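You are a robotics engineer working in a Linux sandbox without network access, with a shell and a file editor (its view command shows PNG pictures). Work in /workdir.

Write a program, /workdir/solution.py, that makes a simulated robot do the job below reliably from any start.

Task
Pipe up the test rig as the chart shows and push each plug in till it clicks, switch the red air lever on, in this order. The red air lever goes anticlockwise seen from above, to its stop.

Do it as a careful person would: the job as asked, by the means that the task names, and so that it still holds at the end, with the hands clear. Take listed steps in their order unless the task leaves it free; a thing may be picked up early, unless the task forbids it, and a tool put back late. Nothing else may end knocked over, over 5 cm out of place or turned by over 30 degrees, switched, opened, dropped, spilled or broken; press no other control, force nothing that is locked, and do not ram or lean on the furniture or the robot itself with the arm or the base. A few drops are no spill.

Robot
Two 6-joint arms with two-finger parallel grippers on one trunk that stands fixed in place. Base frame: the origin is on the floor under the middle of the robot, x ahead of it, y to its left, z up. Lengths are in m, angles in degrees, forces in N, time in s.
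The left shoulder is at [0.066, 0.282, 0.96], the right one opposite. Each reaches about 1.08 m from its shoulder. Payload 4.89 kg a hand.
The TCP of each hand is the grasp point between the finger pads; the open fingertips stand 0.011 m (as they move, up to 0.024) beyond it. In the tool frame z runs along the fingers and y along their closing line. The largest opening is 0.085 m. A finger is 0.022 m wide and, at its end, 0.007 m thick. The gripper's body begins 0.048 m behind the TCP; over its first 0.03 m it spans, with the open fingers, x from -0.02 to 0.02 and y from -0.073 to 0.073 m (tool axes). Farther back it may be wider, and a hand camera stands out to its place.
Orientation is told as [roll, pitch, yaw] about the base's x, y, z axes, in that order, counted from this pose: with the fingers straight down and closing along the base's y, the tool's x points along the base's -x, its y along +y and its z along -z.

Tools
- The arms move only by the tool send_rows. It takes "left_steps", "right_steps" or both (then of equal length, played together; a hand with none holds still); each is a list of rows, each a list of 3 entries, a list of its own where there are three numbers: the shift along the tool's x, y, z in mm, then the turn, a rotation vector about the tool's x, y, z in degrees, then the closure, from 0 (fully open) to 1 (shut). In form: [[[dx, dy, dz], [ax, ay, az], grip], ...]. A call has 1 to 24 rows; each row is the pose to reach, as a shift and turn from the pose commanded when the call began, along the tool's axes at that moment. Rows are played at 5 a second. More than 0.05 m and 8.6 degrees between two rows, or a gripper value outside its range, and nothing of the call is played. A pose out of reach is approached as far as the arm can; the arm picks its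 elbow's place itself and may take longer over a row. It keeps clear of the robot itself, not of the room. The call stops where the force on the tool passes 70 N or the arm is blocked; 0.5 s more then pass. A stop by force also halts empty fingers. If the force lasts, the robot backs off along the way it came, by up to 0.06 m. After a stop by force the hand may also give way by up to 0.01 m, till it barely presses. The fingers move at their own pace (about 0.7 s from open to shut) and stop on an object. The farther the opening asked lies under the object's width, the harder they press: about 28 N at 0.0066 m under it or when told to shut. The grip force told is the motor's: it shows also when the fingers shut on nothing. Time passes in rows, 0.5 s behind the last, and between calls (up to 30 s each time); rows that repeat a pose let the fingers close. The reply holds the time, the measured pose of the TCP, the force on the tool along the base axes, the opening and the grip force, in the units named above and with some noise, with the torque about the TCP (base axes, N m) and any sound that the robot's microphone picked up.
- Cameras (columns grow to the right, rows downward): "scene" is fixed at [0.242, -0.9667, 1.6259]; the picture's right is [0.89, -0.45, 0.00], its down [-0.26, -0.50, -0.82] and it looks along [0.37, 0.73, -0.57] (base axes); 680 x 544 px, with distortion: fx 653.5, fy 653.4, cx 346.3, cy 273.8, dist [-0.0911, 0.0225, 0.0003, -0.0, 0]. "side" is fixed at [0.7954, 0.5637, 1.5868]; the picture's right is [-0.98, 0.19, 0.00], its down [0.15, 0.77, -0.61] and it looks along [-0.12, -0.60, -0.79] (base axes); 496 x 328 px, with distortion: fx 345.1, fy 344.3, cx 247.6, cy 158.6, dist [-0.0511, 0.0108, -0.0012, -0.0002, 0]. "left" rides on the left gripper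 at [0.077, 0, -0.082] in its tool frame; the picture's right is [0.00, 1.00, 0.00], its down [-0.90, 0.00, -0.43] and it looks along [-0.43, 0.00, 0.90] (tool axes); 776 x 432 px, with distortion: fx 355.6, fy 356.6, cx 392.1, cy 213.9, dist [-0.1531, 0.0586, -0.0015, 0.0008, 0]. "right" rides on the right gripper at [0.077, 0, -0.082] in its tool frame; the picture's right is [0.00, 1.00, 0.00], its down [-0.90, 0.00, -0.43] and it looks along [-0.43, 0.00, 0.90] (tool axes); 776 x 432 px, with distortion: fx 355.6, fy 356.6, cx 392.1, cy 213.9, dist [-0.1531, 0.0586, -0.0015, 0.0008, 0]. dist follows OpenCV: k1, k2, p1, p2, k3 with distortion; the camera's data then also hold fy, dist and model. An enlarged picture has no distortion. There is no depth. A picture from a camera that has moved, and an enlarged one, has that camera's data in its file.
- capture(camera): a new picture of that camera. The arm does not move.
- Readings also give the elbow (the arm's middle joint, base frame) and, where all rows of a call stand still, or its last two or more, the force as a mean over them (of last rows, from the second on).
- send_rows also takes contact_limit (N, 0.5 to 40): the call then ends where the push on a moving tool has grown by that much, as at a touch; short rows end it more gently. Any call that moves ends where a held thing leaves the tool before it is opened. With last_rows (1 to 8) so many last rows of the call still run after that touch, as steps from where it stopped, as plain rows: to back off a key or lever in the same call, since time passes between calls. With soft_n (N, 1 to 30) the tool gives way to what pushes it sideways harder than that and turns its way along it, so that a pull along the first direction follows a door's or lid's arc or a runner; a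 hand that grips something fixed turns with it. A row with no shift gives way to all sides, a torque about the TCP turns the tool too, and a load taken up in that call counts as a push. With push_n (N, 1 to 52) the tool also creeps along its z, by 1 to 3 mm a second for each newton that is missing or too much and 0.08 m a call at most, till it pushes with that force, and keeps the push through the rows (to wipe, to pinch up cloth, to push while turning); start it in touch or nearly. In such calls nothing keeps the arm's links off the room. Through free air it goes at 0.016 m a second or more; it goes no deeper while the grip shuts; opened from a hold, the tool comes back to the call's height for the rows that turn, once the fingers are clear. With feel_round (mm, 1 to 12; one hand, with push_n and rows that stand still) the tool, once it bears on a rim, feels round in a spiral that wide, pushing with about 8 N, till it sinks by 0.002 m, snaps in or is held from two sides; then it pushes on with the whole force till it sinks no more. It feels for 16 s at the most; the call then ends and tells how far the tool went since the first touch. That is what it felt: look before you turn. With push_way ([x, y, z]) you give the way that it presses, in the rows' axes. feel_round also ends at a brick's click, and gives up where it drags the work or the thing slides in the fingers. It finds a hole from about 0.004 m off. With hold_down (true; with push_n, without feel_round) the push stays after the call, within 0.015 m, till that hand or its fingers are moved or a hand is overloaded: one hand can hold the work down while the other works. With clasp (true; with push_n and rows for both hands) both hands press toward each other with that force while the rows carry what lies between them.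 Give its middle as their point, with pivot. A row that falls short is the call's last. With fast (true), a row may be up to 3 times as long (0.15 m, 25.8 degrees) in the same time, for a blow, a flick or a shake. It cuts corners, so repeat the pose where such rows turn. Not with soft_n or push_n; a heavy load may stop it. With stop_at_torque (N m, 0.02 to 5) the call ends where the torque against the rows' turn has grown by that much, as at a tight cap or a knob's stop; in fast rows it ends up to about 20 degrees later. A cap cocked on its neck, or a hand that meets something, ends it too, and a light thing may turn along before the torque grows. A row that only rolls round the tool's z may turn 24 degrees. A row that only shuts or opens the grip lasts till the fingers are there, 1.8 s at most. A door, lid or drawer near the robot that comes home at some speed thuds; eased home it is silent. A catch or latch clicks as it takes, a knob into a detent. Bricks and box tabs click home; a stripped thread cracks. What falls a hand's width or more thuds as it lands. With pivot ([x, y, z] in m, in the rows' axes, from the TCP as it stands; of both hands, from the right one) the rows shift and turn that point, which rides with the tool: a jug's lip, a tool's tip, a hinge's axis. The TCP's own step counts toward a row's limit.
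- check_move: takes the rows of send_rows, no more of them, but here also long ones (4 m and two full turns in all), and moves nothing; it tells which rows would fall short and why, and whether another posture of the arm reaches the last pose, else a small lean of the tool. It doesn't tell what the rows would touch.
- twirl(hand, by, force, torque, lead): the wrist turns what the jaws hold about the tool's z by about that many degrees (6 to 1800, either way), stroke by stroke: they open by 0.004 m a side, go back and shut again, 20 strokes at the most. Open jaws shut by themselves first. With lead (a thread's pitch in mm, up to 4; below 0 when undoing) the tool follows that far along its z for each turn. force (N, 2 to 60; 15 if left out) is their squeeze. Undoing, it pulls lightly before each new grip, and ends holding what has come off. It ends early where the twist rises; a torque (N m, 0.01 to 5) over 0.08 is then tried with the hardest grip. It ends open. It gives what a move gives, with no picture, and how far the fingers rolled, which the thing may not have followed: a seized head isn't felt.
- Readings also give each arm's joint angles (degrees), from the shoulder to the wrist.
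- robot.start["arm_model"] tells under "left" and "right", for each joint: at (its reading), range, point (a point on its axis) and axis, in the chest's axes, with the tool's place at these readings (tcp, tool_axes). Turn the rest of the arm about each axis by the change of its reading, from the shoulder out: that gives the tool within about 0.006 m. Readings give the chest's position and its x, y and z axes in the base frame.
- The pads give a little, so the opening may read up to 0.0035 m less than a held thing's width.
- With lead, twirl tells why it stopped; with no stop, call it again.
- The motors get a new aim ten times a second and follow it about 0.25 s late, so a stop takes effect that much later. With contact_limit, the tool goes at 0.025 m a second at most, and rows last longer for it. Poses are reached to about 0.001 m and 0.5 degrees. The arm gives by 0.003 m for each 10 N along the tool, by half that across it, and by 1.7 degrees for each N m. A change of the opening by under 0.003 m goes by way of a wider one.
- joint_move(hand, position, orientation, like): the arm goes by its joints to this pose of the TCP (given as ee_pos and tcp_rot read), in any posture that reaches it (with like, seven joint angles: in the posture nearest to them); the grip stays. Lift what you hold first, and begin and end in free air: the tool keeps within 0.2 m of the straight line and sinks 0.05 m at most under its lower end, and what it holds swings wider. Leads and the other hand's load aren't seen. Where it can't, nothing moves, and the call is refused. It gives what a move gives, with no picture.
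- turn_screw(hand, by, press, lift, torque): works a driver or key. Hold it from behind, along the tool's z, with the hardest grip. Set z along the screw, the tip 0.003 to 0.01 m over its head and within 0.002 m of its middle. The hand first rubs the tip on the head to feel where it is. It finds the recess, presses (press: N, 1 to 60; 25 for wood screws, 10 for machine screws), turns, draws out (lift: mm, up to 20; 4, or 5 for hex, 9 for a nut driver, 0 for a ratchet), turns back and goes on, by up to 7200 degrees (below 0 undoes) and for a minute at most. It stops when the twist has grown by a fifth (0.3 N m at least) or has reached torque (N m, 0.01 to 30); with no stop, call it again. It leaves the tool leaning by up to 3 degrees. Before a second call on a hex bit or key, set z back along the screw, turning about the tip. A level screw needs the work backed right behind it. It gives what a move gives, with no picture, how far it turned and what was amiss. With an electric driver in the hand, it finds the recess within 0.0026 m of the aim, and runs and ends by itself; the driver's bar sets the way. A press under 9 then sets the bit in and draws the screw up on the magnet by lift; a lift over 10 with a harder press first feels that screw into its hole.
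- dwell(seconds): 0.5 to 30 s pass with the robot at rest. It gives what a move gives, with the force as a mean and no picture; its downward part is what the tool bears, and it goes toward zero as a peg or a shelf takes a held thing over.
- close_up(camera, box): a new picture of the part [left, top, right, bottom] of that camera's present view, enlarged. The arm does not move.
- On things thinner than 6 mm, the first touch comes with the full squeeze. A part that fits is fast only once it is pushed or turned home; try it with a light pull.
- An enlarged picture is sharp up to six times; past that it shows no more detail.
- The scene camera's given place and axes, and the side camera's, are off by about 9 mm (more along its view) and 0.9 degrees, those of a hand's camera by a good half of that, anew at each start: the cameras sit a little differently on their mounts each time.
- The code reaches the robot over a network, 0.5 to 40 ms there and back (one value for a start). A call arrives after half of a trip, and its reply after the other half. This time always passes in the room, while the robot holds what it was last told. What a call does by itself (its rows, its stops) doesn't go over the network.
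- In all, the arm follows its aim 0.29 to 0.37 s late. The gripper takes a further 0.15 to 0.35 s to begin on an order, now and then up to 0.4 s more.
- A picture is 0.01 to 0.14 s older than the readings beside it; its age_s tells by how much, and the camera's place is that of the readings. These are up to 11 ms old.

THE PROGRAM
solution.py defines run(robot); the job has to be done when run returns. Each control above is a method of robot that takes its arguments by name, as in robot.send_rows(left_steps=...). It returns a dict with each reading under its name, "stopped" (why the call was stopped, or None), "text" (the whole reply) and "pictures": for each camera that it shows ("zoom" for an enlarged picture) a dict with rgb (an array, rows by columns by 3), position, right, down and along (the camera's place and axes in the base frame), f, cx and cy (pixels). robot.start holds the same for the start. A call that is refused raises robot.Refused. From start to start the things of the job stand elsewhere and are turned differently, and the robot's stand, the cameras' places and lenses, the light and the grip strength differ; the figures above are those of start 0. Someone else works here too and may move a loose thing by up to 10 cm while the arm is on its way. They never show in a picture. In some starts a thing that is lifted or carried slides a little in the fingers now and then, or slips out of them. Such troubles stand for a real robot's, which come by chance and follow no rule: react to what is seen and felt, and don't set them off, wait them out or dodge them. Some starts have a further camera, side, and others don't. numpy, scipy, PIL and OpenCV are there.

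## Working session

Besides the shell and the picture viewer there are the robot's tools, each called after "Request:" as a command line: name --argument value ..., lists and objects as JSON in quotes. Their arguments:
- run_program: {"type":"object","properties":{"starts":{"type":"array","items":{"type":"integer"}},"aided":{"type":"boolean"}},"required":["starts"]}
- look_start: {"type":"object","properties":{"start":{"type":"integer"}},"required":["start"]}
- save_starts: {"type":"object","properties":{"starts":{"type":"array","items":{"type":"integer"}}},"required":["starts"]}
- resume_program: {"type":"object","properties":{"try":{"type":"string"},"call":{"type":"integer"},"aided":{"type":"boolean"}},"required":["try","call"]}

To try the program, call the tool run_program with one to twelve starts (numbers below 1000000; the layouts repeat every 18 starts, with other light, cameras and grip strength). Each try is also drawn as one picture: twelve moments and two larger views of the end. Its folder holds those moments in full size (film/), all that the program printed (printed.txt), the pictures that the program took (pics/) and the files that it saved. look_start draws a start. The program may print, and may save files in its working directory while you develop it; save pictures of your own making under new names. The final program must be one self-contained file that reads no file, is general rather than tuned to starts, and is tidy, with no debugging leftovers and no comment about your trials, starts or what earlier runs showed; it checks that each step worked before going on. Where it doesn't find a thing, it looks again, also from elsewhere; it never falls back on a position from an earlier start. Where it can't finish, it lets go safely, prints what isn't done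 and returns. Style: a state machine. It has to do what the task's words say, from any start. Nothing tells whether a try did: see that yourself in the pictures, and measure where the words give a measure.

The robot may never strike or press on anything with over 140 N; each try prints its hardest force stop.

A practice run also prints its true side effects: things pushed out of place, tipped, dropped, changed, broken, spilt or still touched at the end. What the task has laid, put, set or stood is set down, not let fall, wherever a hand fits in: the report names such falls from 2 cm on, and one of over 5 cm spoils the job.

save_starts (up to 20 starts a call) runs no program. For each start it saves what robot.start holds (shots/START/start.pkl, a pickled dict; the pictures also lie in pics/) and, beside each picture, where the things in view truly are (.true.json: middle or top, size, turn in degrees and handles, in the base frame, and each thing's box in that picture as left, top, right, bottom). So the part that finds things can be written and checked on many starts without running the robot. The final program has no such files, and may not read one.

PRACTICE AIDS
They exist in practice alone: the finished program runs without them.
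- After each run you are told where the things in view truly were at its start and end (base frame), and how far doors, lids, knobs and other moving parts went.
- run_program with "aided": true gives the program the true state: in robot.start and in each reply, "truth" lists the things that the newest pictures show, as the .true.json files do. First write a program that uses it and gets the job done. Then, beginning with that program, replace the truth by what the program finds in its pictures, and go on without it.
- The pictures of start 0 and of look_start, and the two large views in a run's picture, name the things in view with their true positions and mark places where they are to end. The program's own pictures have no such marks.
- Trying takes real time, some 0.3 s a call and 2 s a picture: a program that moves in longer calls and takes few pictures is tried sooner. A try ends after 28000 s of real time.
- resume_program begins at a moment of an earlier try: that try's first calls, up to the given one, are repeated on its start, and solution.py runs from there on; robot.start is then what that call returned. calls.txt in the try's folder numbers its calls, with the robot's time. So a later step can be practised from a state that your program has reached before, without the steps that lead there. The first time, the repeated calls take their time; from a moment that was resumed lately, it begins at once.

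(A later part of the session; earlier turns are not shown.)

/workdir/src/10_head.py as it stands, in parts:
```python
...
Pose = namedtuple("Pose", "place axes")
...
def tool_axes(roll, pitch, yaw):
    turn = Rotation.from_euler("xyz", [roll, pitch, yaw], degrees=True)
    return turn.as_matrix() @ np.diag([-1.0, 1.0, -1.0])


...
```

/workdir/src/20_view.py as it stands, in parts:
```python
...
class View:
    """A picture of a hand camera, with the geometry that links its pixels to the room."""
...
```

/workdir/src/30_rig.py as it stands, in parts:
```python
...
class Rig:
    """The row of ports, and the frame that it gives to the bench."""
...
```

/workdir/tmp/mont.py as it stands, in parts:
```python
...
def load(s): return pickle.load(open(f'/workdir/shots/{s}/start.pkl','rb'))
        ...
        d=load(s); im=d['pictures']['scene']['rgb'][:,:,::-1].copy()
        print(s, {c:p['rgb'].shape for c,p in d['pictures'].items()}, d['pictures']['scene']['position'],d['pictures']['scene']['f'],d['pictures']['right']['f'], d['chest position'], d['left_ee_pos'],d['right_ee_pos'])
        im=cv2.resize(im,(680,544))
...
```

```bash
cd /workdir && ls && cat src/10_head.py src/20_view.py src/30_rig.py
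```

```text
dev
pics
runs
shots
solution.py
src
start0
tmp
"""Pipes up the pneumatic test rig as its chart shows, then turns the air lever to its stop.

The job is a state machine (see Job). Lengths are in metres and angles in degrees; places are in
the base frame unless a name says otherwise.
"""
import enum
import itertools
from collections import Counter, namedtuple

import cv2
import numpy as np
from scipy import ndimage, optimize
from scipy.spatial.transform import Rotation

HANDS = ("left", "right")
COLOURS = ("red", "yellow", "green", "blue", "black")
UP = np.array([0.0, 0.0, 1.0])

# The plugs, measured along their axis from the middle of the barrel.
BARREL_RADIUS, BARREL_HALF = 0.0065, 0.014
TIP_RADIUS, TIP_END = 0.003, 0.026
BOOT_RADIUS, BOOT_END = 0.004, -0.022
HOSE_RADIUS, HOSE_LENGTH = 0.0022, 0.345

# The rig.
PORT_HEIGHT = 0.040  # of the ports over the bench
RING_RADIUS = 0.0065  # of the brass ring round a port
RIG_HEIGHT = 0.11

# The hands, in the tool frame.
OPENING = 0.085
FINGER_END, FINGER_HALF_WIDTH, FINGER_THICKNESS = 0.0244, 0.011, 0.007
CAMERA_PLACE = np.array([0.077, 0.0, -0.082])
CAMERA_AXIS = np.array([-0.432, 0.0, 0.902])

Pose = namedtuple("Pose", "place axes")


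class Setback(Exception):
    """A step did not work; the job may try it again."""


# ---------------------------------------------------------------- geometry

def unit(vectors):
    vectors = np.asarray(vectors, float)
    return vectors / np.linalg.norm(vectors, axis=-1, keepdims=True)


def distance(a, b):
    return np.linalg.norm(np.subtract(a, b), axis=-1)


def direction(heading, rise=0.0):
    heading, rise = np.radians([heading, rise])
    return np.array([np.cos(heading) * np.cos(rise), np.sin(heading) * np.cos(rise), np.sin(rise)])


def heading_of(vector):
    return float(np.degrees(np.arctan2(vector[1], vector[0])))


def wrapped(angle):
    return (angle + 180.0) % 360.0 - 180.0


def tool_axes(roll, pitch, yaw):
    turn = Rotation.from_euler("xyz", [roll, pitch, yaw], degrees=True)
    return turn.as_matrix() @ np.diag([-1.0, 1.0, -1.0])


def leaning(lean, heading):
    """Axes of a tool whose fingers point down and, by the lean, toward the heading."""
    return tool_axes(0.0, -lean, heading)


def shifted(pose, shift):
    return Pose(pose.place + shift, pose.axes)


def looking_at(target, range_, lean, heading):
    """The tool pose that has the target in the middle of the hand's picture."""
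    axes = leaning(lean, heading)
    return Pose(target - axes @ (CAMERA_PLACE + range_ * CAMERA_AXIS), axes)


def plane_grid(middle, across, down, half_width, half_height, step):
    """Points on a plane, laid out like the pixels of a picture."""
    columns = np.arange(-round(half_width / step), round(half_width / step) + 1) * step
    rows = np.arange(-round(half_height / step), round(half_height / step) + 1) * step
    return middle + columns[None, :, None] * across + rows[:, None, None] * down


def nearest_to_rays(origins, rays):
    """The point nearest to all rays, and its largest distance from one of them."""
    across = np.eye(3) - rays[:, :, None] * rays[:, None, :]
    point = np.linalg.lstsq(across.sum(0), np.einsum("nij,nj->i", across, origins), rcond=None)[0]
    return point, np.linalg.norm(np.cross(point - origins, rays), axis=1).max()


def ramp(values, low, high):
    return np.clip((values - low) / (high - low), 0.0, 1.0)


# ---------------------------------------------------------------- pictures

class View:
    """A picture of a hand camera, with the geometry that links its pixels to the room."""

    def __init__(self, picture, hand, tool, opening, mount):
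        self.rgb = picture["rgb"].astype(np.float32)
        self.hand, self.tool, self.opening = hand, tool, opening
        self.lens = np.array([[picture["f"], 0.0, picture["cx"]],
                              [0.0, picture.get("fy", picture["f"]), picture["cy"]],
                              [0.0, 0.0, 1.0]])
        self.distortion = np.array(picture.get("dist", np.zeros(5)), float)
        told_axes = np.array([picture["right"], picture["down"], picture["along"]]).T
        self.told = Pose(np.array(picture["position"]), Rotation.from_matrix(told_axes).as_matrix())
        self.remount(mount)

    def remount(self, mount):
        """Corrects the camera's told pose by a shift and a turn in its own axes."""
        self.place = self.told.place + self.told.axes @ mount[:3]
        self.axes = self.told.axes @ Rotation.from_rotvec(mount[3:]).as_matrix()

    def pixels(self, points):
        local = (np.asarray(points) - self.place) @ self.axes
        depth = np.maximum(local[..., 2], 1e-3)
        x, y = np.clip(local[..., 0] / depth, -3, 3), np.clip(local[..., 1] / depth, -3, 3)
        k1, k2, p1, p2, k3 = self.distortion
        r2 = x * x + y * y
        gain = 1 + r2 * (k1 + r2 * (k2 + r2 * k3))
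        column = x * gain + 2 * p1 * x * y + p2 * (r2 + 2 * x * x)
        row = y * gain + 2 * p2 * x * y + p1 * (r2 + 2 * y * y)
        return np.stack([column, row], -1) * self.lens.diagonal()[:2] + self.lens[:2, 2]

    def rays(self, pixels):
        flat = cv2.undistortPointsIter(np.array(pixels, float).reshape(-1, 1, 2), self.lens,
                                       self.distortion, None, None, (3, 30, 1e-9))[:, 0]
        return unit(np.c_[flat, np.ones(len(flat))] @ self.axes.T)

    def sample(self, image, points, outside=0.0):
        """The values of an image of this view where the points appear."""
        pixels = self.pixels(points).astype(np.float32)
        table = pixels if pixels.ndim == 3 else pixels.reshape(-1, 1, 2)
        values = cv2.remap(image, table[..., 0], table[..., 1], cv2.INTER_LINEAR,
                           borderValue=(outside,) * 3)
        return values.reshape(pixels.shape[:-1] + image.shape[2:])


# ---------------------------------------------------------------- the ports

def ring_scores(view, grid, step):
    """How much the picture looks like a port's brass ring round each point of an upright grid."""
    reach = round(1.6 * RING_RADIUS / step)
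    offsets = np.arange(-reach, reach + 1) * step
    radii = np.hypot(offsets[None], offsets[:, None])
    ring = np.exp(-((radii - RING_RADIUS) / 0.0018) ** 2).astype(np.float32)
    brass = view.sample(view.rgb[..., 0] - view.rgb[..., 2], grid)
    likeness = cv2.matchTemplate(brass, ring, cv2.TM_CCOEFF_NORMED)
    contrast = cv2.matchTemplate(brass, ring, cv2.TM_CCOEFF) / (ring.var() * ring.size)
    return np.pad(likeness * (contrast > 12), reach)


def spot_rings(view):
    """The rings in a picture, each as a point whose range is guessed from its size."""
    step, found = 0.001, []
    for ahead in 0.15 * 1.15 ** np.arange(7):
        grid = plane_grid(view.place + ahead * np.array([1.0, 0.0, -1.1]), direction(90), UP,
                          2.0 * ahead, 0.9 * ahead, step)
        scores = ring_scores(view, grid, step)
        peaks = (scores > 0.6) & (scores == ndimage.maximum_filter(scores, 15))
        found += zip(scores[peaks], grid[peaks])
    rings = []
    for _, point in sorted(found, key=lambda pair: -pair[0]):
        if all(distance(unit(point - view.place), unit(ring - view.place)) > 0.03 for ring in rings):
            rings.append(point)
    return rings


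def pin_ring(view, guess, along, reach):
    """The exact pixel of a ring that lies within reach of a guessed place, or None."""
    step, half = 0.0004, 1.6 * RING_RADIUS + reach
    grid = plane_grid(guess, along, UP, half, half, step)
    scores = ring_scores(view, grid, step)
    row, column = np.unravel_index(scores.argmax(), scores.shape)
    near = scores[row - 1:row + 2, column - 1:column + 2]
    if scores.max() < 0.7 or near.min() <= 0:
        return None
    sideways, upward = ((a - c) / (2 * (a - 2 * b + c)) for a, b, c in (near[1], near[:, 1]))
    return view.pixels(grid[row, column] + step * (sideways * along + upward * UP))


def rings_in_pair(first, second):
    """The places of the rings that two pictures from different heights both show."""
    places, origins = [], np.array([first.place, second.place])
    for guesses in itertools.product(spot_rings(first), spot_rings(second)):
        point, miss = nearest_to_rays(origins, unit(guesses - origins))
        ratios = distance(point, origins) / distance(guesses, origins)
        if miss < 0.002 and np.abs(ratios - 1).max() < 0.25:
            places.append(point)
    return places


def longest_row(points, tolerance):
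    """The largest part of the points that lies on one level line, from right to left."""
    best = np.empty((0, 3))
    points = np.reshape(points, (-1, 3))
    for a, b in itertools.combinations(points, 2):
        if distance(a, b) > 0.05:
            on_line = np.linalg.norm(np.cross(points - a, unit((b - a) * [1, 1, 0])), axis=1) < tolerance
            best = max(best, points[on_line], key=len)
    return best[np.argsort(best[:, 1])]


def merged(points, tolerance):
    """The points, with those that lie close together replaced by their mean."""
    groups = []
    for point in points:
        group = next((g for g in groups if distance(g[0], point) < tolerance), None)
        if group is None:
            groups.append([point])
        else:
            group.append(point)
    return np.array([np.mean(group, 0) for group in groups])


def adjust(views, ports, mounts, reach):
    """Fits the ports' places and the cameras' mounts to the rings in the pictures.

    Returns the ports that at least three pictures show, the mounts and the misfit in pixels.
    """
    along = unit((ports[-1] - ports[0]) * [1, 1, 0])
    sightings = []
    for view in views:
        view.remount(mounts[view.hand])
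        pins = {i: pin_ring(view, port, along, reach) for i, port in enumerate(ports)}
        seen = [i for i, pin in pins.items() if pin is not None]
        sightings.append((view, seen, np.reshape([pins[i] for i in seen], (-1, 2))))

    def unpack(values):
        return dict(zip(HANDS, values[:12].reshape(2, 6))), values[12:].reshape(-1, 3)

    def errors(values):
        new_mounts, new_ports = unpack(values)
        parts = []
        for view, seen, pins in sightings:
            view.remount(new_mounts[view.hand])
            parts.append((view.pixels(new_ports[seen]) - pins).ravel())
        parts.append((new_ports[:, 2] - new_ports[:, 2].mean()) / 0.0005)
        parts.append(values[:12] / np.tile([0.03] * 3 + [0.05] * 3, 2))
        return np.concatenate(parts)

    start = np.concatenate([mounts[hand] for hand in HANDS] + [ports.ravel()])
    fit = optimize.least_squares(errors, start, loss="soft_l1", f_scale=0.3, x_scale=0.001)
    misfit = np.abs(errors(fit.x)).mean()
    mounts, ports = unpack(fit.x)
    times_seen = Counter(i for _, seen, _ in sightings for i in seen)
    return ports[[times_seen[i] >= 3 for i in range(len(ports))]], mounts, misfit


class Rig:
    """The row of ports, and the frame that it gives to the bench."""

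    def __init__(self, ports):
        self.ports = ports
        self.middle = (ports[0] + ports[-1]) / 2
        line = np.linalg.svd((ports - ports.mean(0)) * [1, 1, 0])[2][0]
        self.along = line * np.sign(line[1])
        self.inward = np.cross(self.along, UP)
        self.heading = heading_of(self.inward)
        self.bench = ports[:, 2].mean() - PORT_HEIGHT
        self.origin = np.array([*self.middle[:2], self.bench])
        self.half_length = distance(ports[0], ports[-1]) / 2

    def point(self, depth, side, height):
        """The place so far behind the ports' faces, left of their middle and over the bench."""
        return self.origin + depth * self.inward + side * self.along + height * UP

    def local(self, points):
        """Depth, side and height of the points."""
        return np.moveaxis((points - self.origin) @ np.array([self.inward, self.along, UP]).T, -1, 0)
```

```bash
cd /workdir && cat src/60_hands.py dev/logwrap.py dev/e5.py dev/sheet.py
```

```text
# ---------------------------------------------------------------- the hands

class Hands:
    """Moves the two hands, takes their pictures and keeps the newest readings."""

    MAX_ROWS, MAX_STEP, MAX_TURN = 24, 0.045, 8.0

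    def __init__(self, robot):
        self.robot = robot
        self.readings = robot.start
        self.closure = {hand: 0.0 for hand in HANDS}
        self.mounts = {hand: np.zeros(6) for hand in HANDS}
        self.sounds = []

    def pose(self, hand):
        return Pose(np.array(self.readings[hand + "_ee_pos"]), tool_axes(*self.readings[hand + "_tcp_rot"]))

    def opening(self, hand):
        return self.readings[hand + "_gripper_width"]

    def force(self, hand):
        return np.array(self.readings.get(hand + "_mean force", self.readings[hand + "_contact_force"]))

    def view(self, hand):
        return self._view(hand, self.robot.capture(camera=hand)["pictures"][hand])

    def close_view(self, hand, points):
        """An enlarged picture of the part of the hand camera's view that holds the points."""
        picture = self.robot.start["pictures"][hand]
        first = Pose(np.array(self.robot.start[hand + "_ee_pos"]),
                     tool_axes(*self.robot.start[hand + "_tcp_rot"]))
        now = self.pose(hand)
        as_at_first = (np.asarray(points) - now.place) @ now.axes @ first.axes.T + first.place
        pixels = self._view(hand, picture).pixels(as_at_first)
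        size = np.array(picture["rgb"].shape[1::-1])
        half = size / 2 * np.clip((np.ptp(pixels, axis=0) / size).max(), 1 / 6, 1)
        middle = np.clip((pixels.min(0) + pixels.max(0)) / 2, half, size - half)
        box = np.round([*(middle - half), *(middle + half)]).astype(int).tolist()
        return self._view(hand, self.robot.close_up(camera=hand, box=box)["pictures"]["zoom"])

    def _view(self, hand, picture):
        return View(picture, hand, self.pose(hand), self.opening(hand), self.mounts[hand])

    def move(self, hand, *poses, **options):
        return self.move_together({hand: poses}, **options)

    def nudge(self, hand, shift, **options):
        return self.move(hand, shifted(self.pose(hand), shift), **options)

    def set_opening(self, hand, opening):
        self.closure[hand] = 1.0 - opening / OPENING
        self.move(hand, self.pose(hand), rest=0)

    def move_together(self, paths, step=MAX_STEP, rest=1, **limits):
        """Takes each hand through its poses. Returns whether it went without being stopped."""
        rows = {hand: self._split(self.pose(hand), poses, step) for hand, poses in paths.items()}
        count = max(map(len, rows.values())) + rest
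        rows = {hand: poses + poses[-1:] * (count - len(poses)) for hand, poses in rows.items()}
        bases = {hand: self.pose(hand) for hand in paths}
        for first in range(0, count, self.MAX_ROWS):
            parts = {hand: poses[first:first + self.MAX_ROWS] for hand, poses in rows.items()}
            steps = {hand + "_steps": [self._row(hand, bases[hand], pose) for pose in poses]
                     for hand, poses in parts.items()}
            if not self._send(**steps, **limits):
                return False
            bases = {hand: poses[-1] for hand, poses in parts.items()}
        return True

    def _send(self, **arguments):
        self.readings = self.robot.send_rows(**arguments)
        if "heard" in self.readings:
            self.sounds.append(str(self.readings["heard"]))
        return self.readings["stopped"] is None

    def _row(self, hand, base, pose):
        turn = Rotation.from_matrix(base.axes.T @ pose.axes).as_rotvec(degrees=True)
        return [(1000 * (pose.place - base.place) @ base.axes).tolist(), turn.tolist(), self.closure[hand]]

    def _split(self, last, poses, step):
        rows = []
        for pose in poses:
            turn = Rotation.from_matrix(last.axes.T @ pose.axes).as_rotvec(degrees=True)
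            count = int(max(distance(last.place, pose.place) / step, np.linalg.norm(turn) / self.MAX_TURN)) + 1
            for share in np.arange(1, count + 1) / count:
                rows.append(Pose(last.place + share * (pose.place - last.place),
                                 last.axes @ Rotation.from_rotvec(share * turn, degrees=True).as_matrix()))
            last = pose
        return rows




# ---- development only
import pickle, time, traceback
class Logged:
    def __init__(s, robot):
        s._r = robot; s.start = robot.start; s.Refused = robot.Refused; s.log = [('start', {}, robot.start)]; s.tag = ''; s.notes = []; s.truth = robot.start.get('truth')
    def __getattr__(s, name):
        f = getattr(s._r, name)
        def call(**kw):
            rep = f(**kw); s.log.append((s.tag + ':' + name, kw, rep))
            if rep.get('truth'): s.truth = rep['truth']
            return rep
        return call
    def save(s, **extra):
        out = []
        for tag, kw, rep in s.log:
            rep = dict(rep)
            if rep.get('pictures'):
                rep['pictures'] = {c: dict(p, rgb=cv2.imencode('.png', p['rgb'])[1].tobytes()) for c, p in rep['pictures'].items()}
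            out.append((tag, kw, rep))
        pickle.dump(dict(log=out, notes=s.notes, **extra), open('log.pkl', 'wb'))
PY=dict(RELEASE=-0.319,GRIP=-0.271,BLOW=-0.19,E=-0.112,D=-0.076,C=-0.04,B=-0.004,A=0.032,CLAMP=0.124,OPEN=0.176)
CH=dict(red=('A','CLAMP'),yellow=('B','OPEN'),green=('RELEASE','C'),blue=('GRIP','D'),black=('BLOW','E'))
def survey(R,H):
    views={h:[] for h in HANDS}; R.tag='first'
    for x,z in ((0.66,1.02),(0.68,0.92)):
        H.move_together({h:[Pose(np.array([x,s*0.18,z]),leaning(25,0))] for h,s in zip(HANDS,(1,-1))},rest=2)
        for h in HANDS: views[h].append(H.view(h))
    rows={h:longest_row(rings_in_pair(*views[h]),0.006) for h in HANDS}
    rig=Rig(longest_row(np.vstack(list(rows.values())),0.02)); R.tag='cal'
    for rng,lean,head in ((0.22,40,0),(0.22,30,35),(0.26,5,0),(0.22,30,-35),(0.2,45,-10)):
        H.move_together({h:[looking_at(rig.point(0,s*0.17,PORT_HEIGHT),rng,lean,rig.heading+head)] for h,s in zip(HANDS,(1,-1))},rest=3)
        for h in HANDS: views[h].append(H.view(h))
    ports=[]
    for h in HANDS:
        p=rows[h]
        for reach in (0.014,0.004): p,m,mis=adjust(views[h],p,H.mounts,reach); H.mounts[h]=m[h]
        ports+=list(p)
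    ports=longest_row(merged(ports,0.01),0.005)
    ports,H.mounts,mis=adjust(views['left']+views['right'],ports,H.mounts,0.004)
    print('ports',len(ports),mis,np.round(ports.T*1000,1))
    rig=Rig(ports); R.tag='label'
    H.move_together({h:[looking_at(rig.point(0,s*0.16,PORT_HEIGHT+0.015),0.25,40,rig.heading)] for h,s in zip(HANDS,(1,-1))},rest=2)
    for h,s in zip(HANDS,(1,-1)):
        H.close_view(h,[rig.point(0,s*u,0.05) for u in (-0.0,0.28)])
    R.tag='chart'
    H.move_together({'left':[Pose(rig.point(-0.3,0.42,0.3),leaning(5,0))],'right':[looking_at(rig.point(0.2,0,0.18),0.5,35,rig.heading)]},rest=2)
    H.view('right'); H.close_view('right',[rig.point(d,u,z) for d,z in ((0.08,0),(0.25,0.22)) for u in (-0.24,0.24)])
    return rig
def run(robot):
    R=Logged(robot); H=Hands(R); t0=time.time(); done=[]; rig=None
    plugs=lambda col:[t for t in R.truth if t['name']==col+' plug']
    def show(tag,h): r=H.readings; print(tag,r['t'],r[h+'_ee_pos'],r[h+'_tcp_rot'],'F',r[h+'_contact_force'],'w',r[h+'_gripper_width'],r.get('heard',''),(r['stopped'] or '')[:60])
    try:
        rig=survey(R,H); port=dict(zip(PY,rig.ports))
        home={h:[Pose(rig.point(-0.17,s*0.2,0.31),leaning(0,0))] for h,s in zip(HANDS,(1,-1))}
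        for col in ['blue','black','red','yellow','green']:
          for attempt in range(3):
            todo=[p for p in CH[col] if p not in done]
            if not todo: break
            R.tag='over'; H.closure={h:0 for h in HANDS}; H.move_together(home,rest=2); ps=[]
            for c in HANDS:
                H.view(c)
                for t in plugs(col):
                    if not (t['centre'][2]>0.775 and t['centre'][0]>0.855) and all(distance(t['centre'],q['centre'])>0.005 for q in ps): ps.append(t)
            ps.sort(key=lambda t:t['centre'][1])
            if len(ps)==2 and len(todo)==2:
                k=int(np.mean([port[p][1] for p in todo])>np.mean([t['centre'][1] for t in ps]))
                if ps[k]['centre'][0]>0.86: k=1-k
                t=ps[k]; name=todo[k]
            elif ps: t=ps[0]; name=todo[0]
            else: print('no plug',col); break
            h='left' if col in('red','yellow') else 'right'; o='left' if h=='right' else 'right'; so=1 if o=='left' else -1
            print('PLUG',col,name,t['centre'],t['yaw']+90,t['tilt'])
            c=np.array(t['centre']); yaw=wrapped(t['yaw']+90); H.closure[h]=0.72
            R.tag='top'; H.move_together({o:[Pose(rig.point(-0.3,so*0.42,0.3),leaning(5,0))],h:[looking_at(c,0.24,0,np.clip(yaw,-100,100)*0.5+(35 if h=='left' else -35))]}); H.view(h)
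            for it in range(2):
                c=np.array(t['centre']); yaw=wrapped(t['yaw']+90); Q=leaning(20,yaw); g=c-direction(yaw)*0.010; g[2]=rig.bench+0.0277
                R.tag='hover'; H.move(h,Pose(g-Q[:,2]*0.07,Q)); H.view(h)
                t=min(plugs(col),key=lambda q:distance(q['centre'],c))
                if distance(t['centre'],c)<0.004: break
                print('MOVED',t)
            R.tag='down'; H.move(h,Pose(g-Q[:,2]*0.008,Q),step=0.01,contact_limit=6); H.move(h,Pose(g,Q),step=0.003,contact_limit=6); show('down',h)
            H.set_opening(h,0); show('closed',h)
            def rel(tag):
                R.tag=tag; p,A=H.pose(h); W=A@leaning(20,0).T
                H.close_view(h,[p+W@[x,y,-0.021] for x in (-0.03,0.05) for y in (-0.02,0.02)])
                q=min(plugs(col),key=lambda q:distance(q['centre'],p)); r=W.T@(np.array(q['centre'])-p)
                print('  inhand',np.round(r*1000,1),q['yaw']+90,q['tilt']); return r,q['tilt']
            if H.opening(h)<0.011 or H.opening(h)>0.0145: print('LOST'); H.set_opening(h,0.024); H.nudge(h,-Q[:,2]*0.1); continue
            rel('closed'); p0,Q0=H.pose(h); Q=leaning(20,0); T=port[name]-[0.034,0,-0.0212]
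            back=p0.copy(); back[0]=min(back[0],0.80); back[2]+=0.004; hi=back.copy(); hi[2]=T[2]+0.014
            R.tag='carry'; H.move(h,Pose(back,Q0),Pose(hi,Q0),Pose(T+[-0.04,0,0.014],Q),Pose(T+[-0.022,0,0],Q),step=0.02); show('carry',h)
            r,tilt=rel('front')
            if H.opening(h)<0.008: print('LOST'); H.set_opening(h,0.024); H.nudge(h,-Q[:,2]*0.1); continue
            R.tag='push'; T=port[name]-r-[0.024,0,0]
            for gap in (0.010,0.004,0.001): H.move(h,Pose(T-[gap,0,0],Q),step=0.004,contact_limit=6); print('   err',np.round((H.pose(h).place-T)*1000,1))
            n=len(H.sounds); H.move(h,Pose(T+[0.020,0,0],Q),step=0.002,rest=0,contact_limit=24); show('push',h)
            if 'snap' in H.sounds[n:]: done.append(name); H.nudge(h,[-0.006,0,0],step=0.002,rest=2); show('pull',h); H.nudge(h,[0.002,0,0])
            else: print('NO CLICK'); rel('missed'); H.nudge(h,[-0.04,0,0]); H.nudge(h,[0,0,-0.03],contact_limit=4)
            H.set_opening(h,0.022); H.nudge(h,-Q[:,2]*0.1,step=0.02,rest=0)
        R.tag='over'; H.closure={h:0 for h in HANDS}; H.move_together(home,rest=2); H.view('left'); H.view('right')
    except Exception: traceback.print_exc()
    finally:
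        R.save(mounts=H.mounts,ports=rig.ports if rig else None)
        print('\n'*1500,round(time.time()-t0),done,set(H.sounds))
import sys,glob,cv2,numpy as np,os
# sheet.py out cols scale files...
out,cols,sc=sys.argv[1],int(sys.argv[2]),float(sys.argv[3]); fs=sys.argv[4:]
W,H=int(776*sc),int(436*sc); ims=[]
for f in fs:
    im=cv2.imread(f); k=min(W/im.shape[1],H/im.shape[0]); im=cv2.resize(im,None,fx=k,fy=k,interpolation=cv2.INTER_AREA)
    c=np.zeros((H,W,3),np.uint8); c[:im.shape[0],:im.shape[1]]=im[:H,:W]
    cv2.putText(c,os.path.basename(f)[:-4],(5,15),0,0.5,(0,255,255),1); ims.append(c)
while len(ims)%cols: ims.append(np.zeros((H,W,3),np.uint8))
cv2.imwrite(out,np.vstack([np.hstack(ims[i:i+cols]) for i in range(0,len(ims),cols)]))
```

```bash
cd /workdir && ls runs runs/006_start4 runs/006_start4/pics | head -80; cat > dev/lib.py <<'E'
import pickle, glob, sys, os, time
os.chdir('/workdir')
for _f in sorted(glob.glob('src/*.py')): exec(compile(open(_f).read(), _f, 'exec'))
def dec(p):
    p=dict(p)
    if isinstance(p['rgb'],bytes): p['rgb']=cv2.imdecode(np.frombuffer(p['rgb'],np.uint8),1)
    return p
class Log:
    def __init__(s,run):
        s.d=pickle.load(open(f'runs/{run}/log.pkl','rb')); s.log=s.d['log']; s.mounts=s.d['mounts']
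        s.rig=Rig(s.d['ports']) if s.d.get('ports') is not None else None
        s.items=[]; last=s.log[0][2]
        for i,(tag,kw,rep) in enumerate(s.log):
            if 'left_ee_pos' in rep: last=rep
            if i and rep.get('pictures'):
                for c,p in rep['pictures'].items():
                    s.items.append(dict(i=i,tag=tag.split(':')[0],zoom=c=='zoom',hand=kw.get('camera',c),pic=p,read=last,truth=rep.get('truth')))
    def view(s,it):
        h=it['hand']; r=it['read']
        v=View(dec(it['pic']),h,Pose(np.array(r[h+'_ee_pos']),tool_axes(*r[h+'_tcp_rot'])),r[h+'_gripper_width'],s.mounts[h]); v.truth=it['truth']; v.tag=it['tag']; v.i=it['i']; return v
    def views(s,*tags): return [s.view(it) for it in s.items if it['tag'] in tags]
def sheet(ims,cols,out='tmp/s.png',W=None,labels=None):
    ims=[np.clip(np.asarray(i),0,255).astype(np.uint8) for i in ims]
    ims=[np.dstack([i]*3) if i.ndim==2 else i for i in ims]
    if W: ims=[cv2.resize(i,None,fx=W/i.shape[1],fy=W/i.shape[1],interpolation=cv2.INTER_AREA) for i in ims]
    w=max(i.shape[1] for i in ims)+2; h=max(i.shape[0] for i in ims)+2
    S=np.zeros((h*((len(ims)+cols-1)//cols),w*cols,3),np.uint8)
    for k,i in enumerate(ims):
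        S[k//cols*h:k//cols*h+i.shape[0],k%cols*w:k%cols*w+i.shape[1]]=i
        if labels: cv2.putText(S,str(labels[k]),(k%cols*w+4,k//cols*h+14),0,0.45,(255,0,255),1)
    cv2.imwrite(out,S[...,::-1])
R6=['006_start%d'%k for k in (4,5,6,7,8,10,11,13,14,15,16,17)]
E
cat > tmp/a.py <<'E'
exec(open('/workdir/dev/lib.py').read())
L=Log(R6[0]); print([(it['i'],it['tag'],it['hand'][0],it['zoom']) for it in L.items][:40])
vs=L.views('label','chart')
for v in vs: print(v.rgb.shape)
sheet([v.rgb[::-1,::-1] for v in vs],2)
E
python tmp/a.py
```

```text
runs:
002_start0
003_start0
004_start1
004_start15
004_start2
004_start29
004_start48
004_start8
005_start0
005_start1
005_start12
005_start2
005_start3
005_start9
006_start10
006_start11
006_start13
006_start14
006_start15
006_start16
006_start17
006_start4
006_start5
006_start6
006_start7
006_start8

runs/006_start4:
calls.txt
film
film.png
log.pkl
pics
printed.txt
solution.py

runs/006_start4/pics:
000_left.json
000_left.png
000_right.json
000_right.png
000_scene.json
000_scene.png
000_side.json
000_side.png
002_left.json
002_left.png
003_right.json
003_right.png
005_left.json
005_left.png
006_right.json
006_right.png
009_left.json
009_left.png
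010_right.json
010_right.png
012_left.json
012_left.png
013_right.json
013_right.png
015_left.json
015_left.png
016_right.json
016_right.png
019_left.json
019_left.png
020_right.json
020_right.png
022_left.json
022_left.png
023_right.json
023_right.png
026_zoom.json
026_zoom.png
027_zoom.json
027_zoom.png
029_right.json
029_right.png
[(2, 'first', 'l', False), (3, 'first', 'r', False), (5, 'first', 'l', False), (6, 'first', 'r', False), (8, 'cal', 'l', False), (9, 'cal', 'r', False), (11, 'cal', 'l', False), (12, 'cal', 'r', False), (14, 'cal', 'l', False), (15, 'cal', 'r', False), (17, 'cal', 'l', False), (18, 'cal', 'r', False), (20, 'cal', 'l', False), (21, 'cal', 'r', False), (23, 'label', 'l', True), (24, 'label', 'r', True), (26, 'chart', 'r', False), (27, 'chart', 'r', True), (29, 'over', 'l', False), (30, 'over', 'r', False), (32, 'top', 'r', False), (34, 'hover', 'r', False), (38, 'closed', 'r', True), (40, 'front', 'r', True), (50, 'over', 'l', False), (51, 'over', 'r', False), (53, 'top', 'r', False), (55, 'hover', 'r', False), (59, 'closed', 'r', True), (61, 'front', 'r', True), (71, 'over', 'l', False), (72, 'over', 'r', False), (74, 'top', 'r', False), (76, 'hover', 'r', False), (80, 'closed', 'r', True), (82, 'front', 'r', True), (92, 'over', 'l', False), (93, 'over', 'r', False), (95, 'top', 'r', False), (97, 'hover', 'r', False)]
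(436, 776, 3)
(436, 776, 3)
(432, 776, 3)
(436, 776, 3)
```

View /workdir/tmp/s.png

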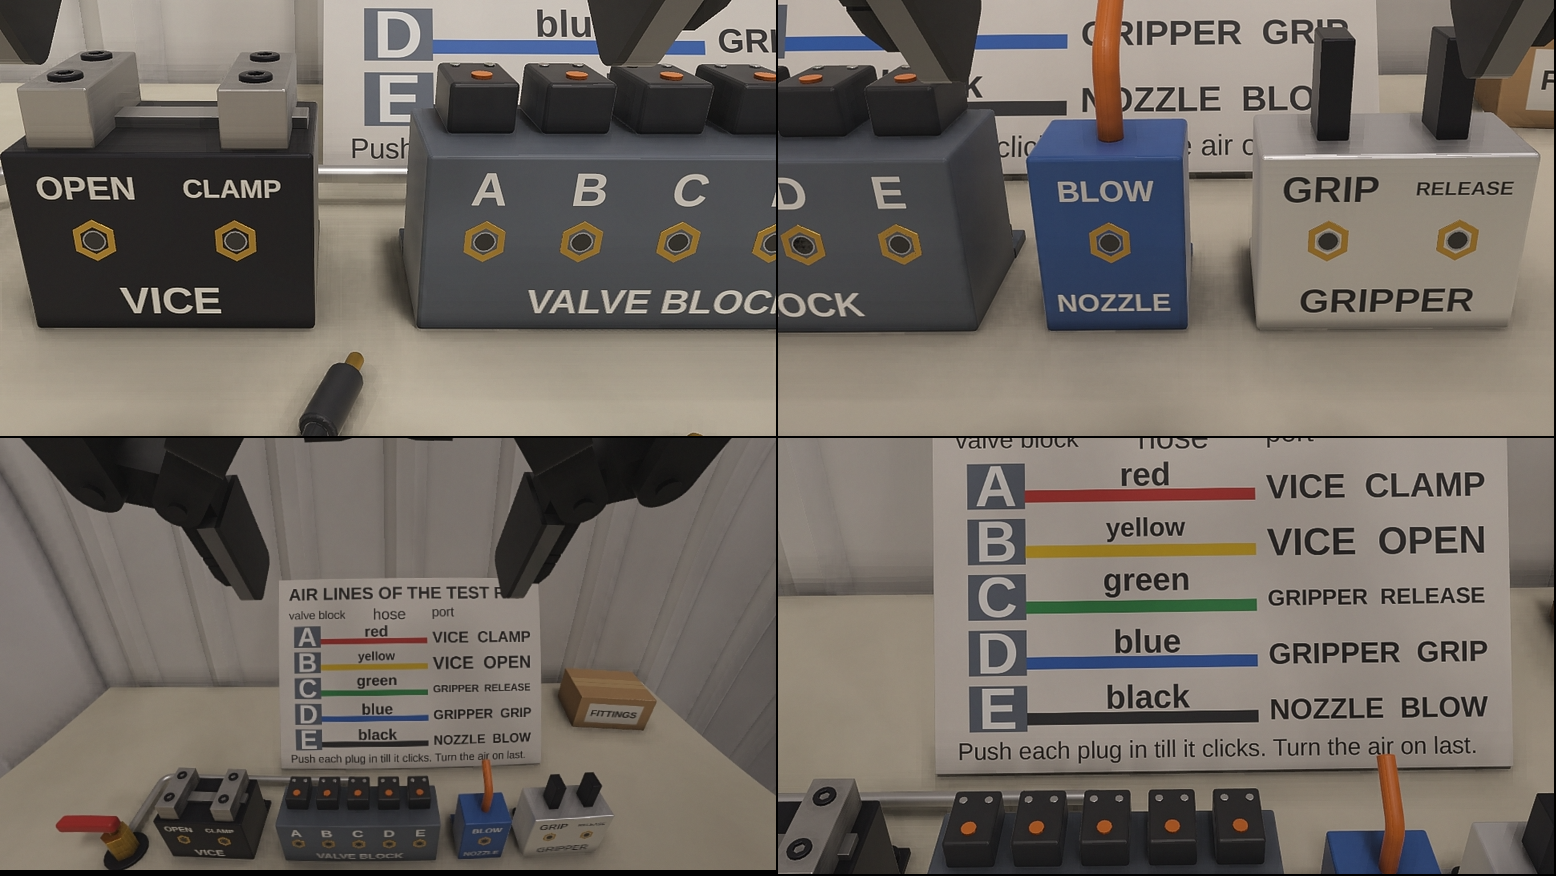

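```bash
cd /workdir && cat > tmp/a.py <<'E'
exec(open('/workdir/dev/lib.py').read())
L=Log('006_start10')
vs=L.views('over','top','hover','closed','front')[:12]
sheet([v.rgb[::-1,::-1] for v in vs],3,W=620,labels=[f'{v.i} {v.tag} {v.hand}' for v in vs])
E
python tmp/a.py; cat runs/006_start10/printed.txt | grep -v '^$' | grep -v 'err' | cut -c1-200
```

```text
ports 10 0.1557845287177876 [[ 874.3  874.4  874.6  874.8  875.   875.   875.1  875.3  875.7  875.8]
 [-318.4 -270.5 -189.7 -111.8  -75.9  -39.9   -3.9   32.1  124.3  176.5]
 [ 780.4  780.4  780.4  780.4  780.5  780.5  780.5  780.4  780.5  780.5]]
PLUG blue GRIP [0.71, -0.148, 0.746] 19.0 90
down 34.9 [0.7, -0.1505, 0.7682] [0.1, -19.7, 19.0] F [0.7, 0.0, -0.3] w 0.024  
closed 36.1 [0.7, -0.1505, 0.7682] [0.1, -19.7, 19.0] F [0.3, -0.6, 0.8] w 0.013  
  inhand [ 10.7   0.  -21.1] 19.0 90
carry 39.7 [0.8185, -0.2713, 0.7993] [-0.1, -20.3, 0.1] F [0.3, 0.4, 0.6] w 0.013  
  inhand [ 10.4   0.3 -21.4] 0.0 91
push 46.2 [0.8536, -0.2708, 0.8015] [-0.2, -18.9, -0.5] F [-19.8, -2.4, 1.7] w 0.013 snap 
pull 48.0 [0.8534, -0.2709, 0.8014] [0.1, -19.7, -0.5] F [-7.8, 0.1, -0.7] w 0.013  
PLUG blue D [0.677, -0.044, 0.747] 76.0 90
down 64.3 [0.6745, -0.0539, 0.7685] [-0.2, -20.1, 75.8] F [0.3, -0.5, 0.1] w 0.0241  
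closed 65.7 [0.6746, -0.054, 0.7686] [-0.2, -20.1, 75.8] F [0.4, -0.7, 0.3] w 0.013  
  inhand [ 10.2   0.2 -22.6] 77.0 90
carry 69.8 [0.8197, -0.0764, 0.8023] [0.1, -20.0, 0.2] F [-0.2, 0.0, 0.4] w 0.013  
  inhand [ 10.3   0.3 -22.3] 1.0 90
push 76.2 [0.8535, -0.0757, 0.8017] [-0.2, -19.0, 0.3] F [-23.1, -1.3, 1.9] w 0.013 snap 
pull 78.0 [0.8531, -0.076, 0.8015] [0.2, -19.8, 0.2] F [-3.3, 1.2, -1.4] w 0.013  
PLUG black BLOW [0.816, -0.109, 0.746] -3.0 90
down 93.7 [0.806, -0.1081, 0.7675] [-0.2, -19.8, -3.1] F [1.1, -0.7, 0.2] w 0.0241  
closed 94.9 [0.806, -0.1081, 0.7675] [-0.2, -19.8, -3.1] F [-0.1, 0.2, -0.2] w 0.0128  
  inhand [ 11.1  -0.2 -20.5] -3.0 90
carry 97.9 [0.8181, -0.1897, 0.8019] [-0.1, -20.0, 0.0] F [1.5, -0.2, -0.6] w 0.0128  
  inhand [ 10.9  -0.3 -20.9] 0.0 90
push 104.4 [0.8529, -0.1899, 0.8006] [-0.2, -19.0, 0.1] F [-18.0, 0.8, 2.2] w 0.0128 snap 
pull 106.2 [0.8526, -0.1899, 0.8004] [-0.1, -19.9, 0.0] F [-0.6, 0.4, -3.5] w 0.0128  
PLUG black E [0.819, 0.003, 0.747] 8.0 90
down 122.1 [0.8089, 0.0014, 0.7666] [-0.2, -20.2, 8.0] F [0.0, -0.2, -1.0] w 0.0244  
closed 123.5 [0.8089, 0.0015, 0.7666] [-0.2, -20.2, 8.0] F [0.2, -0.8, -0.1] w 0.0129  
  inhand [ 10.1   0.2 -19.6] 8.0 90
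carry 126.8 [0.8198, -0.1128, 0.8013] [0.2, -20.0, -0.2] F [0.6, 0.7, -0.1] w 0.0129  
  inhand [ 10.2  -0.2 -19.3] 0.0 90
push 133.2 [0.8532, -0.1123, 0.8001] [0.2, -18.9, 0.3] F [-19.7, 0.5, 2.5] w 0.0129 snap 
pull 135.1 [0.8529, -0.1122, 0.7998] [0.2, -19.7, 0.2] F [-5.7, -1.9, 2.2] w 0.0129  
PLUG red CLAMP [0.81, 0.07, 0.747] 22.0 90
down 150.0 [0.8002, 0.0657, 0.7683] [0.0, -20.5, 21.8] F [0.5, -0.2, -0.5] w 0.0237  
closed 151.4 [0.8002, 0.0657, 0.7684] [0.0, -20.5, 21.8] F [-0.5, -0.3, -1.1] w 0.0127  
  inhand [ 10.5   0.4 -21.5] 23.0 90
carry 154.0 [0.8205, 0.1257, 0.8002] [-0.2, -19.8, 0.2] F [-0.3, 0.2, 0.7] w 0.0127  
  inhand [ 10.6   0.3 -22.2] 1.0 89
push 160.5 [0.8548, 0.1237, 0.8017] [0.2, -18.8, 0.1] F [-20.4, 2.6, 0.7] w 0.0127 snap 
pull 162.3 [0.8544, 0.124, 0.8016] [-0.1, -20.0, 0.1] F [1.7, -3.0, -2.3] w 0.0127  
PLUG red A [0.834, -0.104, 0.747] -5.0 86
down 177.9 [0.8249, -0.1026, 0.7697] [-0.1, -20.1, -5.2] F [0.0, 0.3, 0.6] w 0.0232  
closed 179.3 [0.8247, -0.103, 0.7699] [-0.1, -20.1, -5.3] F [-0.7, -2.3, 1.1] w 0.0127  
  inhand [ 10.3  -0.  -22.9] -7.0 88
carry 182.9 [0.8183, 0.0319, 0.8006] [0.1, -19.9, 0.2] F [0.1, -1.6, -0.2] w 0.0127 pop 
  inhand [ 10.7   0.  -22.6] 0.0 88
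push 189.6 [0.8534, 0.0311, 0.8018] [0.4, -18.9, 0.0] F [-22.6, 5.0, 3.7] w 0.0127 snap 
pull 191.4 [0.8532, 0.0312, 0.8017] [0.2, -19.5, 0.2] F [-5.6, 1.8, -0.1] w 0.0127  
PLUG yellow B [0.828, 0.221, 0.746] -26.0 90
down 207.0 [0.8189, 0.2244, 0.7671] [0.1, -19.9, -26.0] F [0.0, 0.8, 0.9] w 0.0244  
closed 208.2 [0.8193, 0.2253, 0.767] [0.1, -19.9, -26.0] F [-0.1, -0.2, -0.3] w 0.0129  
  inhand [  9.7  -0.1 -20. ] -26.0 90
carry 212.6 [0.8182, -0.0032, 0.8031] [-0.3, -20.2, -0.1] F [0.0, 0.0, -0.6] w 0.0129  
  inhand [  9.7   0.3 -20.1] 0.0 90
push 219.5 [0.8556, -0.0042, 0.7998] [0.2, -19.5, 0.0] F [3.7, -0.1, -0.7] w 0.0129 snap stopped in row 11 (left hand): the force on the tool changed
pull 221.3 [0.8496, -0.004, 0.8001] [0.1, -20.0, 0.0] F [2.9, 1.1, -0.4] w 0.0129  
PLUG yellow OPEN [0.82, 0.237, 0.747] 45.0 90
down 237.1 [0.8128, 0.2299, 0.7665] [0.0, -20.1, 45.0] F [0.4, 0.1, -0.3] w 0.024  
closed 238.3 [0.8128, 0.2298, 0.7666] [0.0, -20.1, 45.0] F [1.4, 0.1, 0.4] w 0.013  
  inhand [ 10.1  -0.  -19.6] 44.0 90
carry 241.6 [0.8199, 0.1777, 0.8018] [0.0, -20.0, -0.1] F [0.3, 0.8, -0.3] w 0.013  
  inhand [ 10.1   0.3 -19.8] -1.0 90
push 248.2 [0.853, 0.1759, 0.8002] [-0.3, -19.3, 0.4] F [-1.2, 0.4, -1.2] w 0.013 snap stopped in row 11 (left hand): the force on the tool changed
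pull 250.0 [0.8492, 0.1758, 0.7997] [0.0, -20.3, 0.4] F [8.8, -0.7, -2.4] w 0.013  
PLUG green C [0.799, -0.294, 0.746] -15.0 90
down 264.9 [0.7888, -0.2918, 0.7683] [0.3, -20.1, -14.9] F [-0.2, -0.9, -0.4] w 0.024  
closed 266.1 [0.7888, -0.2918, 0.7682] [0.3, -20.1, -14.9] F [0.6, 0.0, 0.6] w 0.0127  
  inhand [ 10.4   0.4 -21.2] -15.0 90
carry 270.7 [0.8179, -0.04, 0.8021] [0.0, -19.8, 0.1] F [-0.7, -0.7, -0.7] w 0.0127  
  inhand [ 10.2  -0.  -22.1] 0.0 90
push 277.4 [0.854, -0.04, 0.8017] [-0.1, -18.9, 0.2] F [-21.4, -2.3, 1.0] w 0.0127 snap 
pull 279.1 [0.854, -0.04, 0.8017] [0.0, -19.7, 0.1] F [-4.4, -1.8, -2.4] w 0.0127  
PLUG green RELEASE [0.751, -0.303, 0.747] -66.0 90
down 294.7 [0.7463, -0.2942, 0.7692] [0.3, -20.1, -66.2] F [-0.1, 0.0, -0.2] w 0.024  
closed 295.9 [0.7463, -0.2942, 0.7692] [0.3, -20.1, -66.2] F [-0.2, -0.1, -0.2] w 0.013  
  inhand [  9.9   0.6 -23.2] -66.0 90
carry 299.7 [0.8196, -0.3177, 0.7992] [-0.1, -20.0, 0.0] F [-0.5, -0.3, -0.2] w 0.013  
  inhand [ 10.4  -0.3 -22.2] 0.0 90
push 306.2 [0.8534, -0.3188, 0.8023] [0.2, -19.1, -0.3] F [-17.0, -0.5, 2.9] w 0.013 snap 
pull 308.0 [0.8531, -0.3186, 0.802] [0.1, -19.8, -0.4] F [1.0, -3.4, -2.7] w 0.013  
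 754 ['GRIP', 'D', 'BLOW', 'E', 'CLAMP', 'A', 'B', 'OPEN', 'C', 'RELEASE'] {'pop', 'snap'}
```

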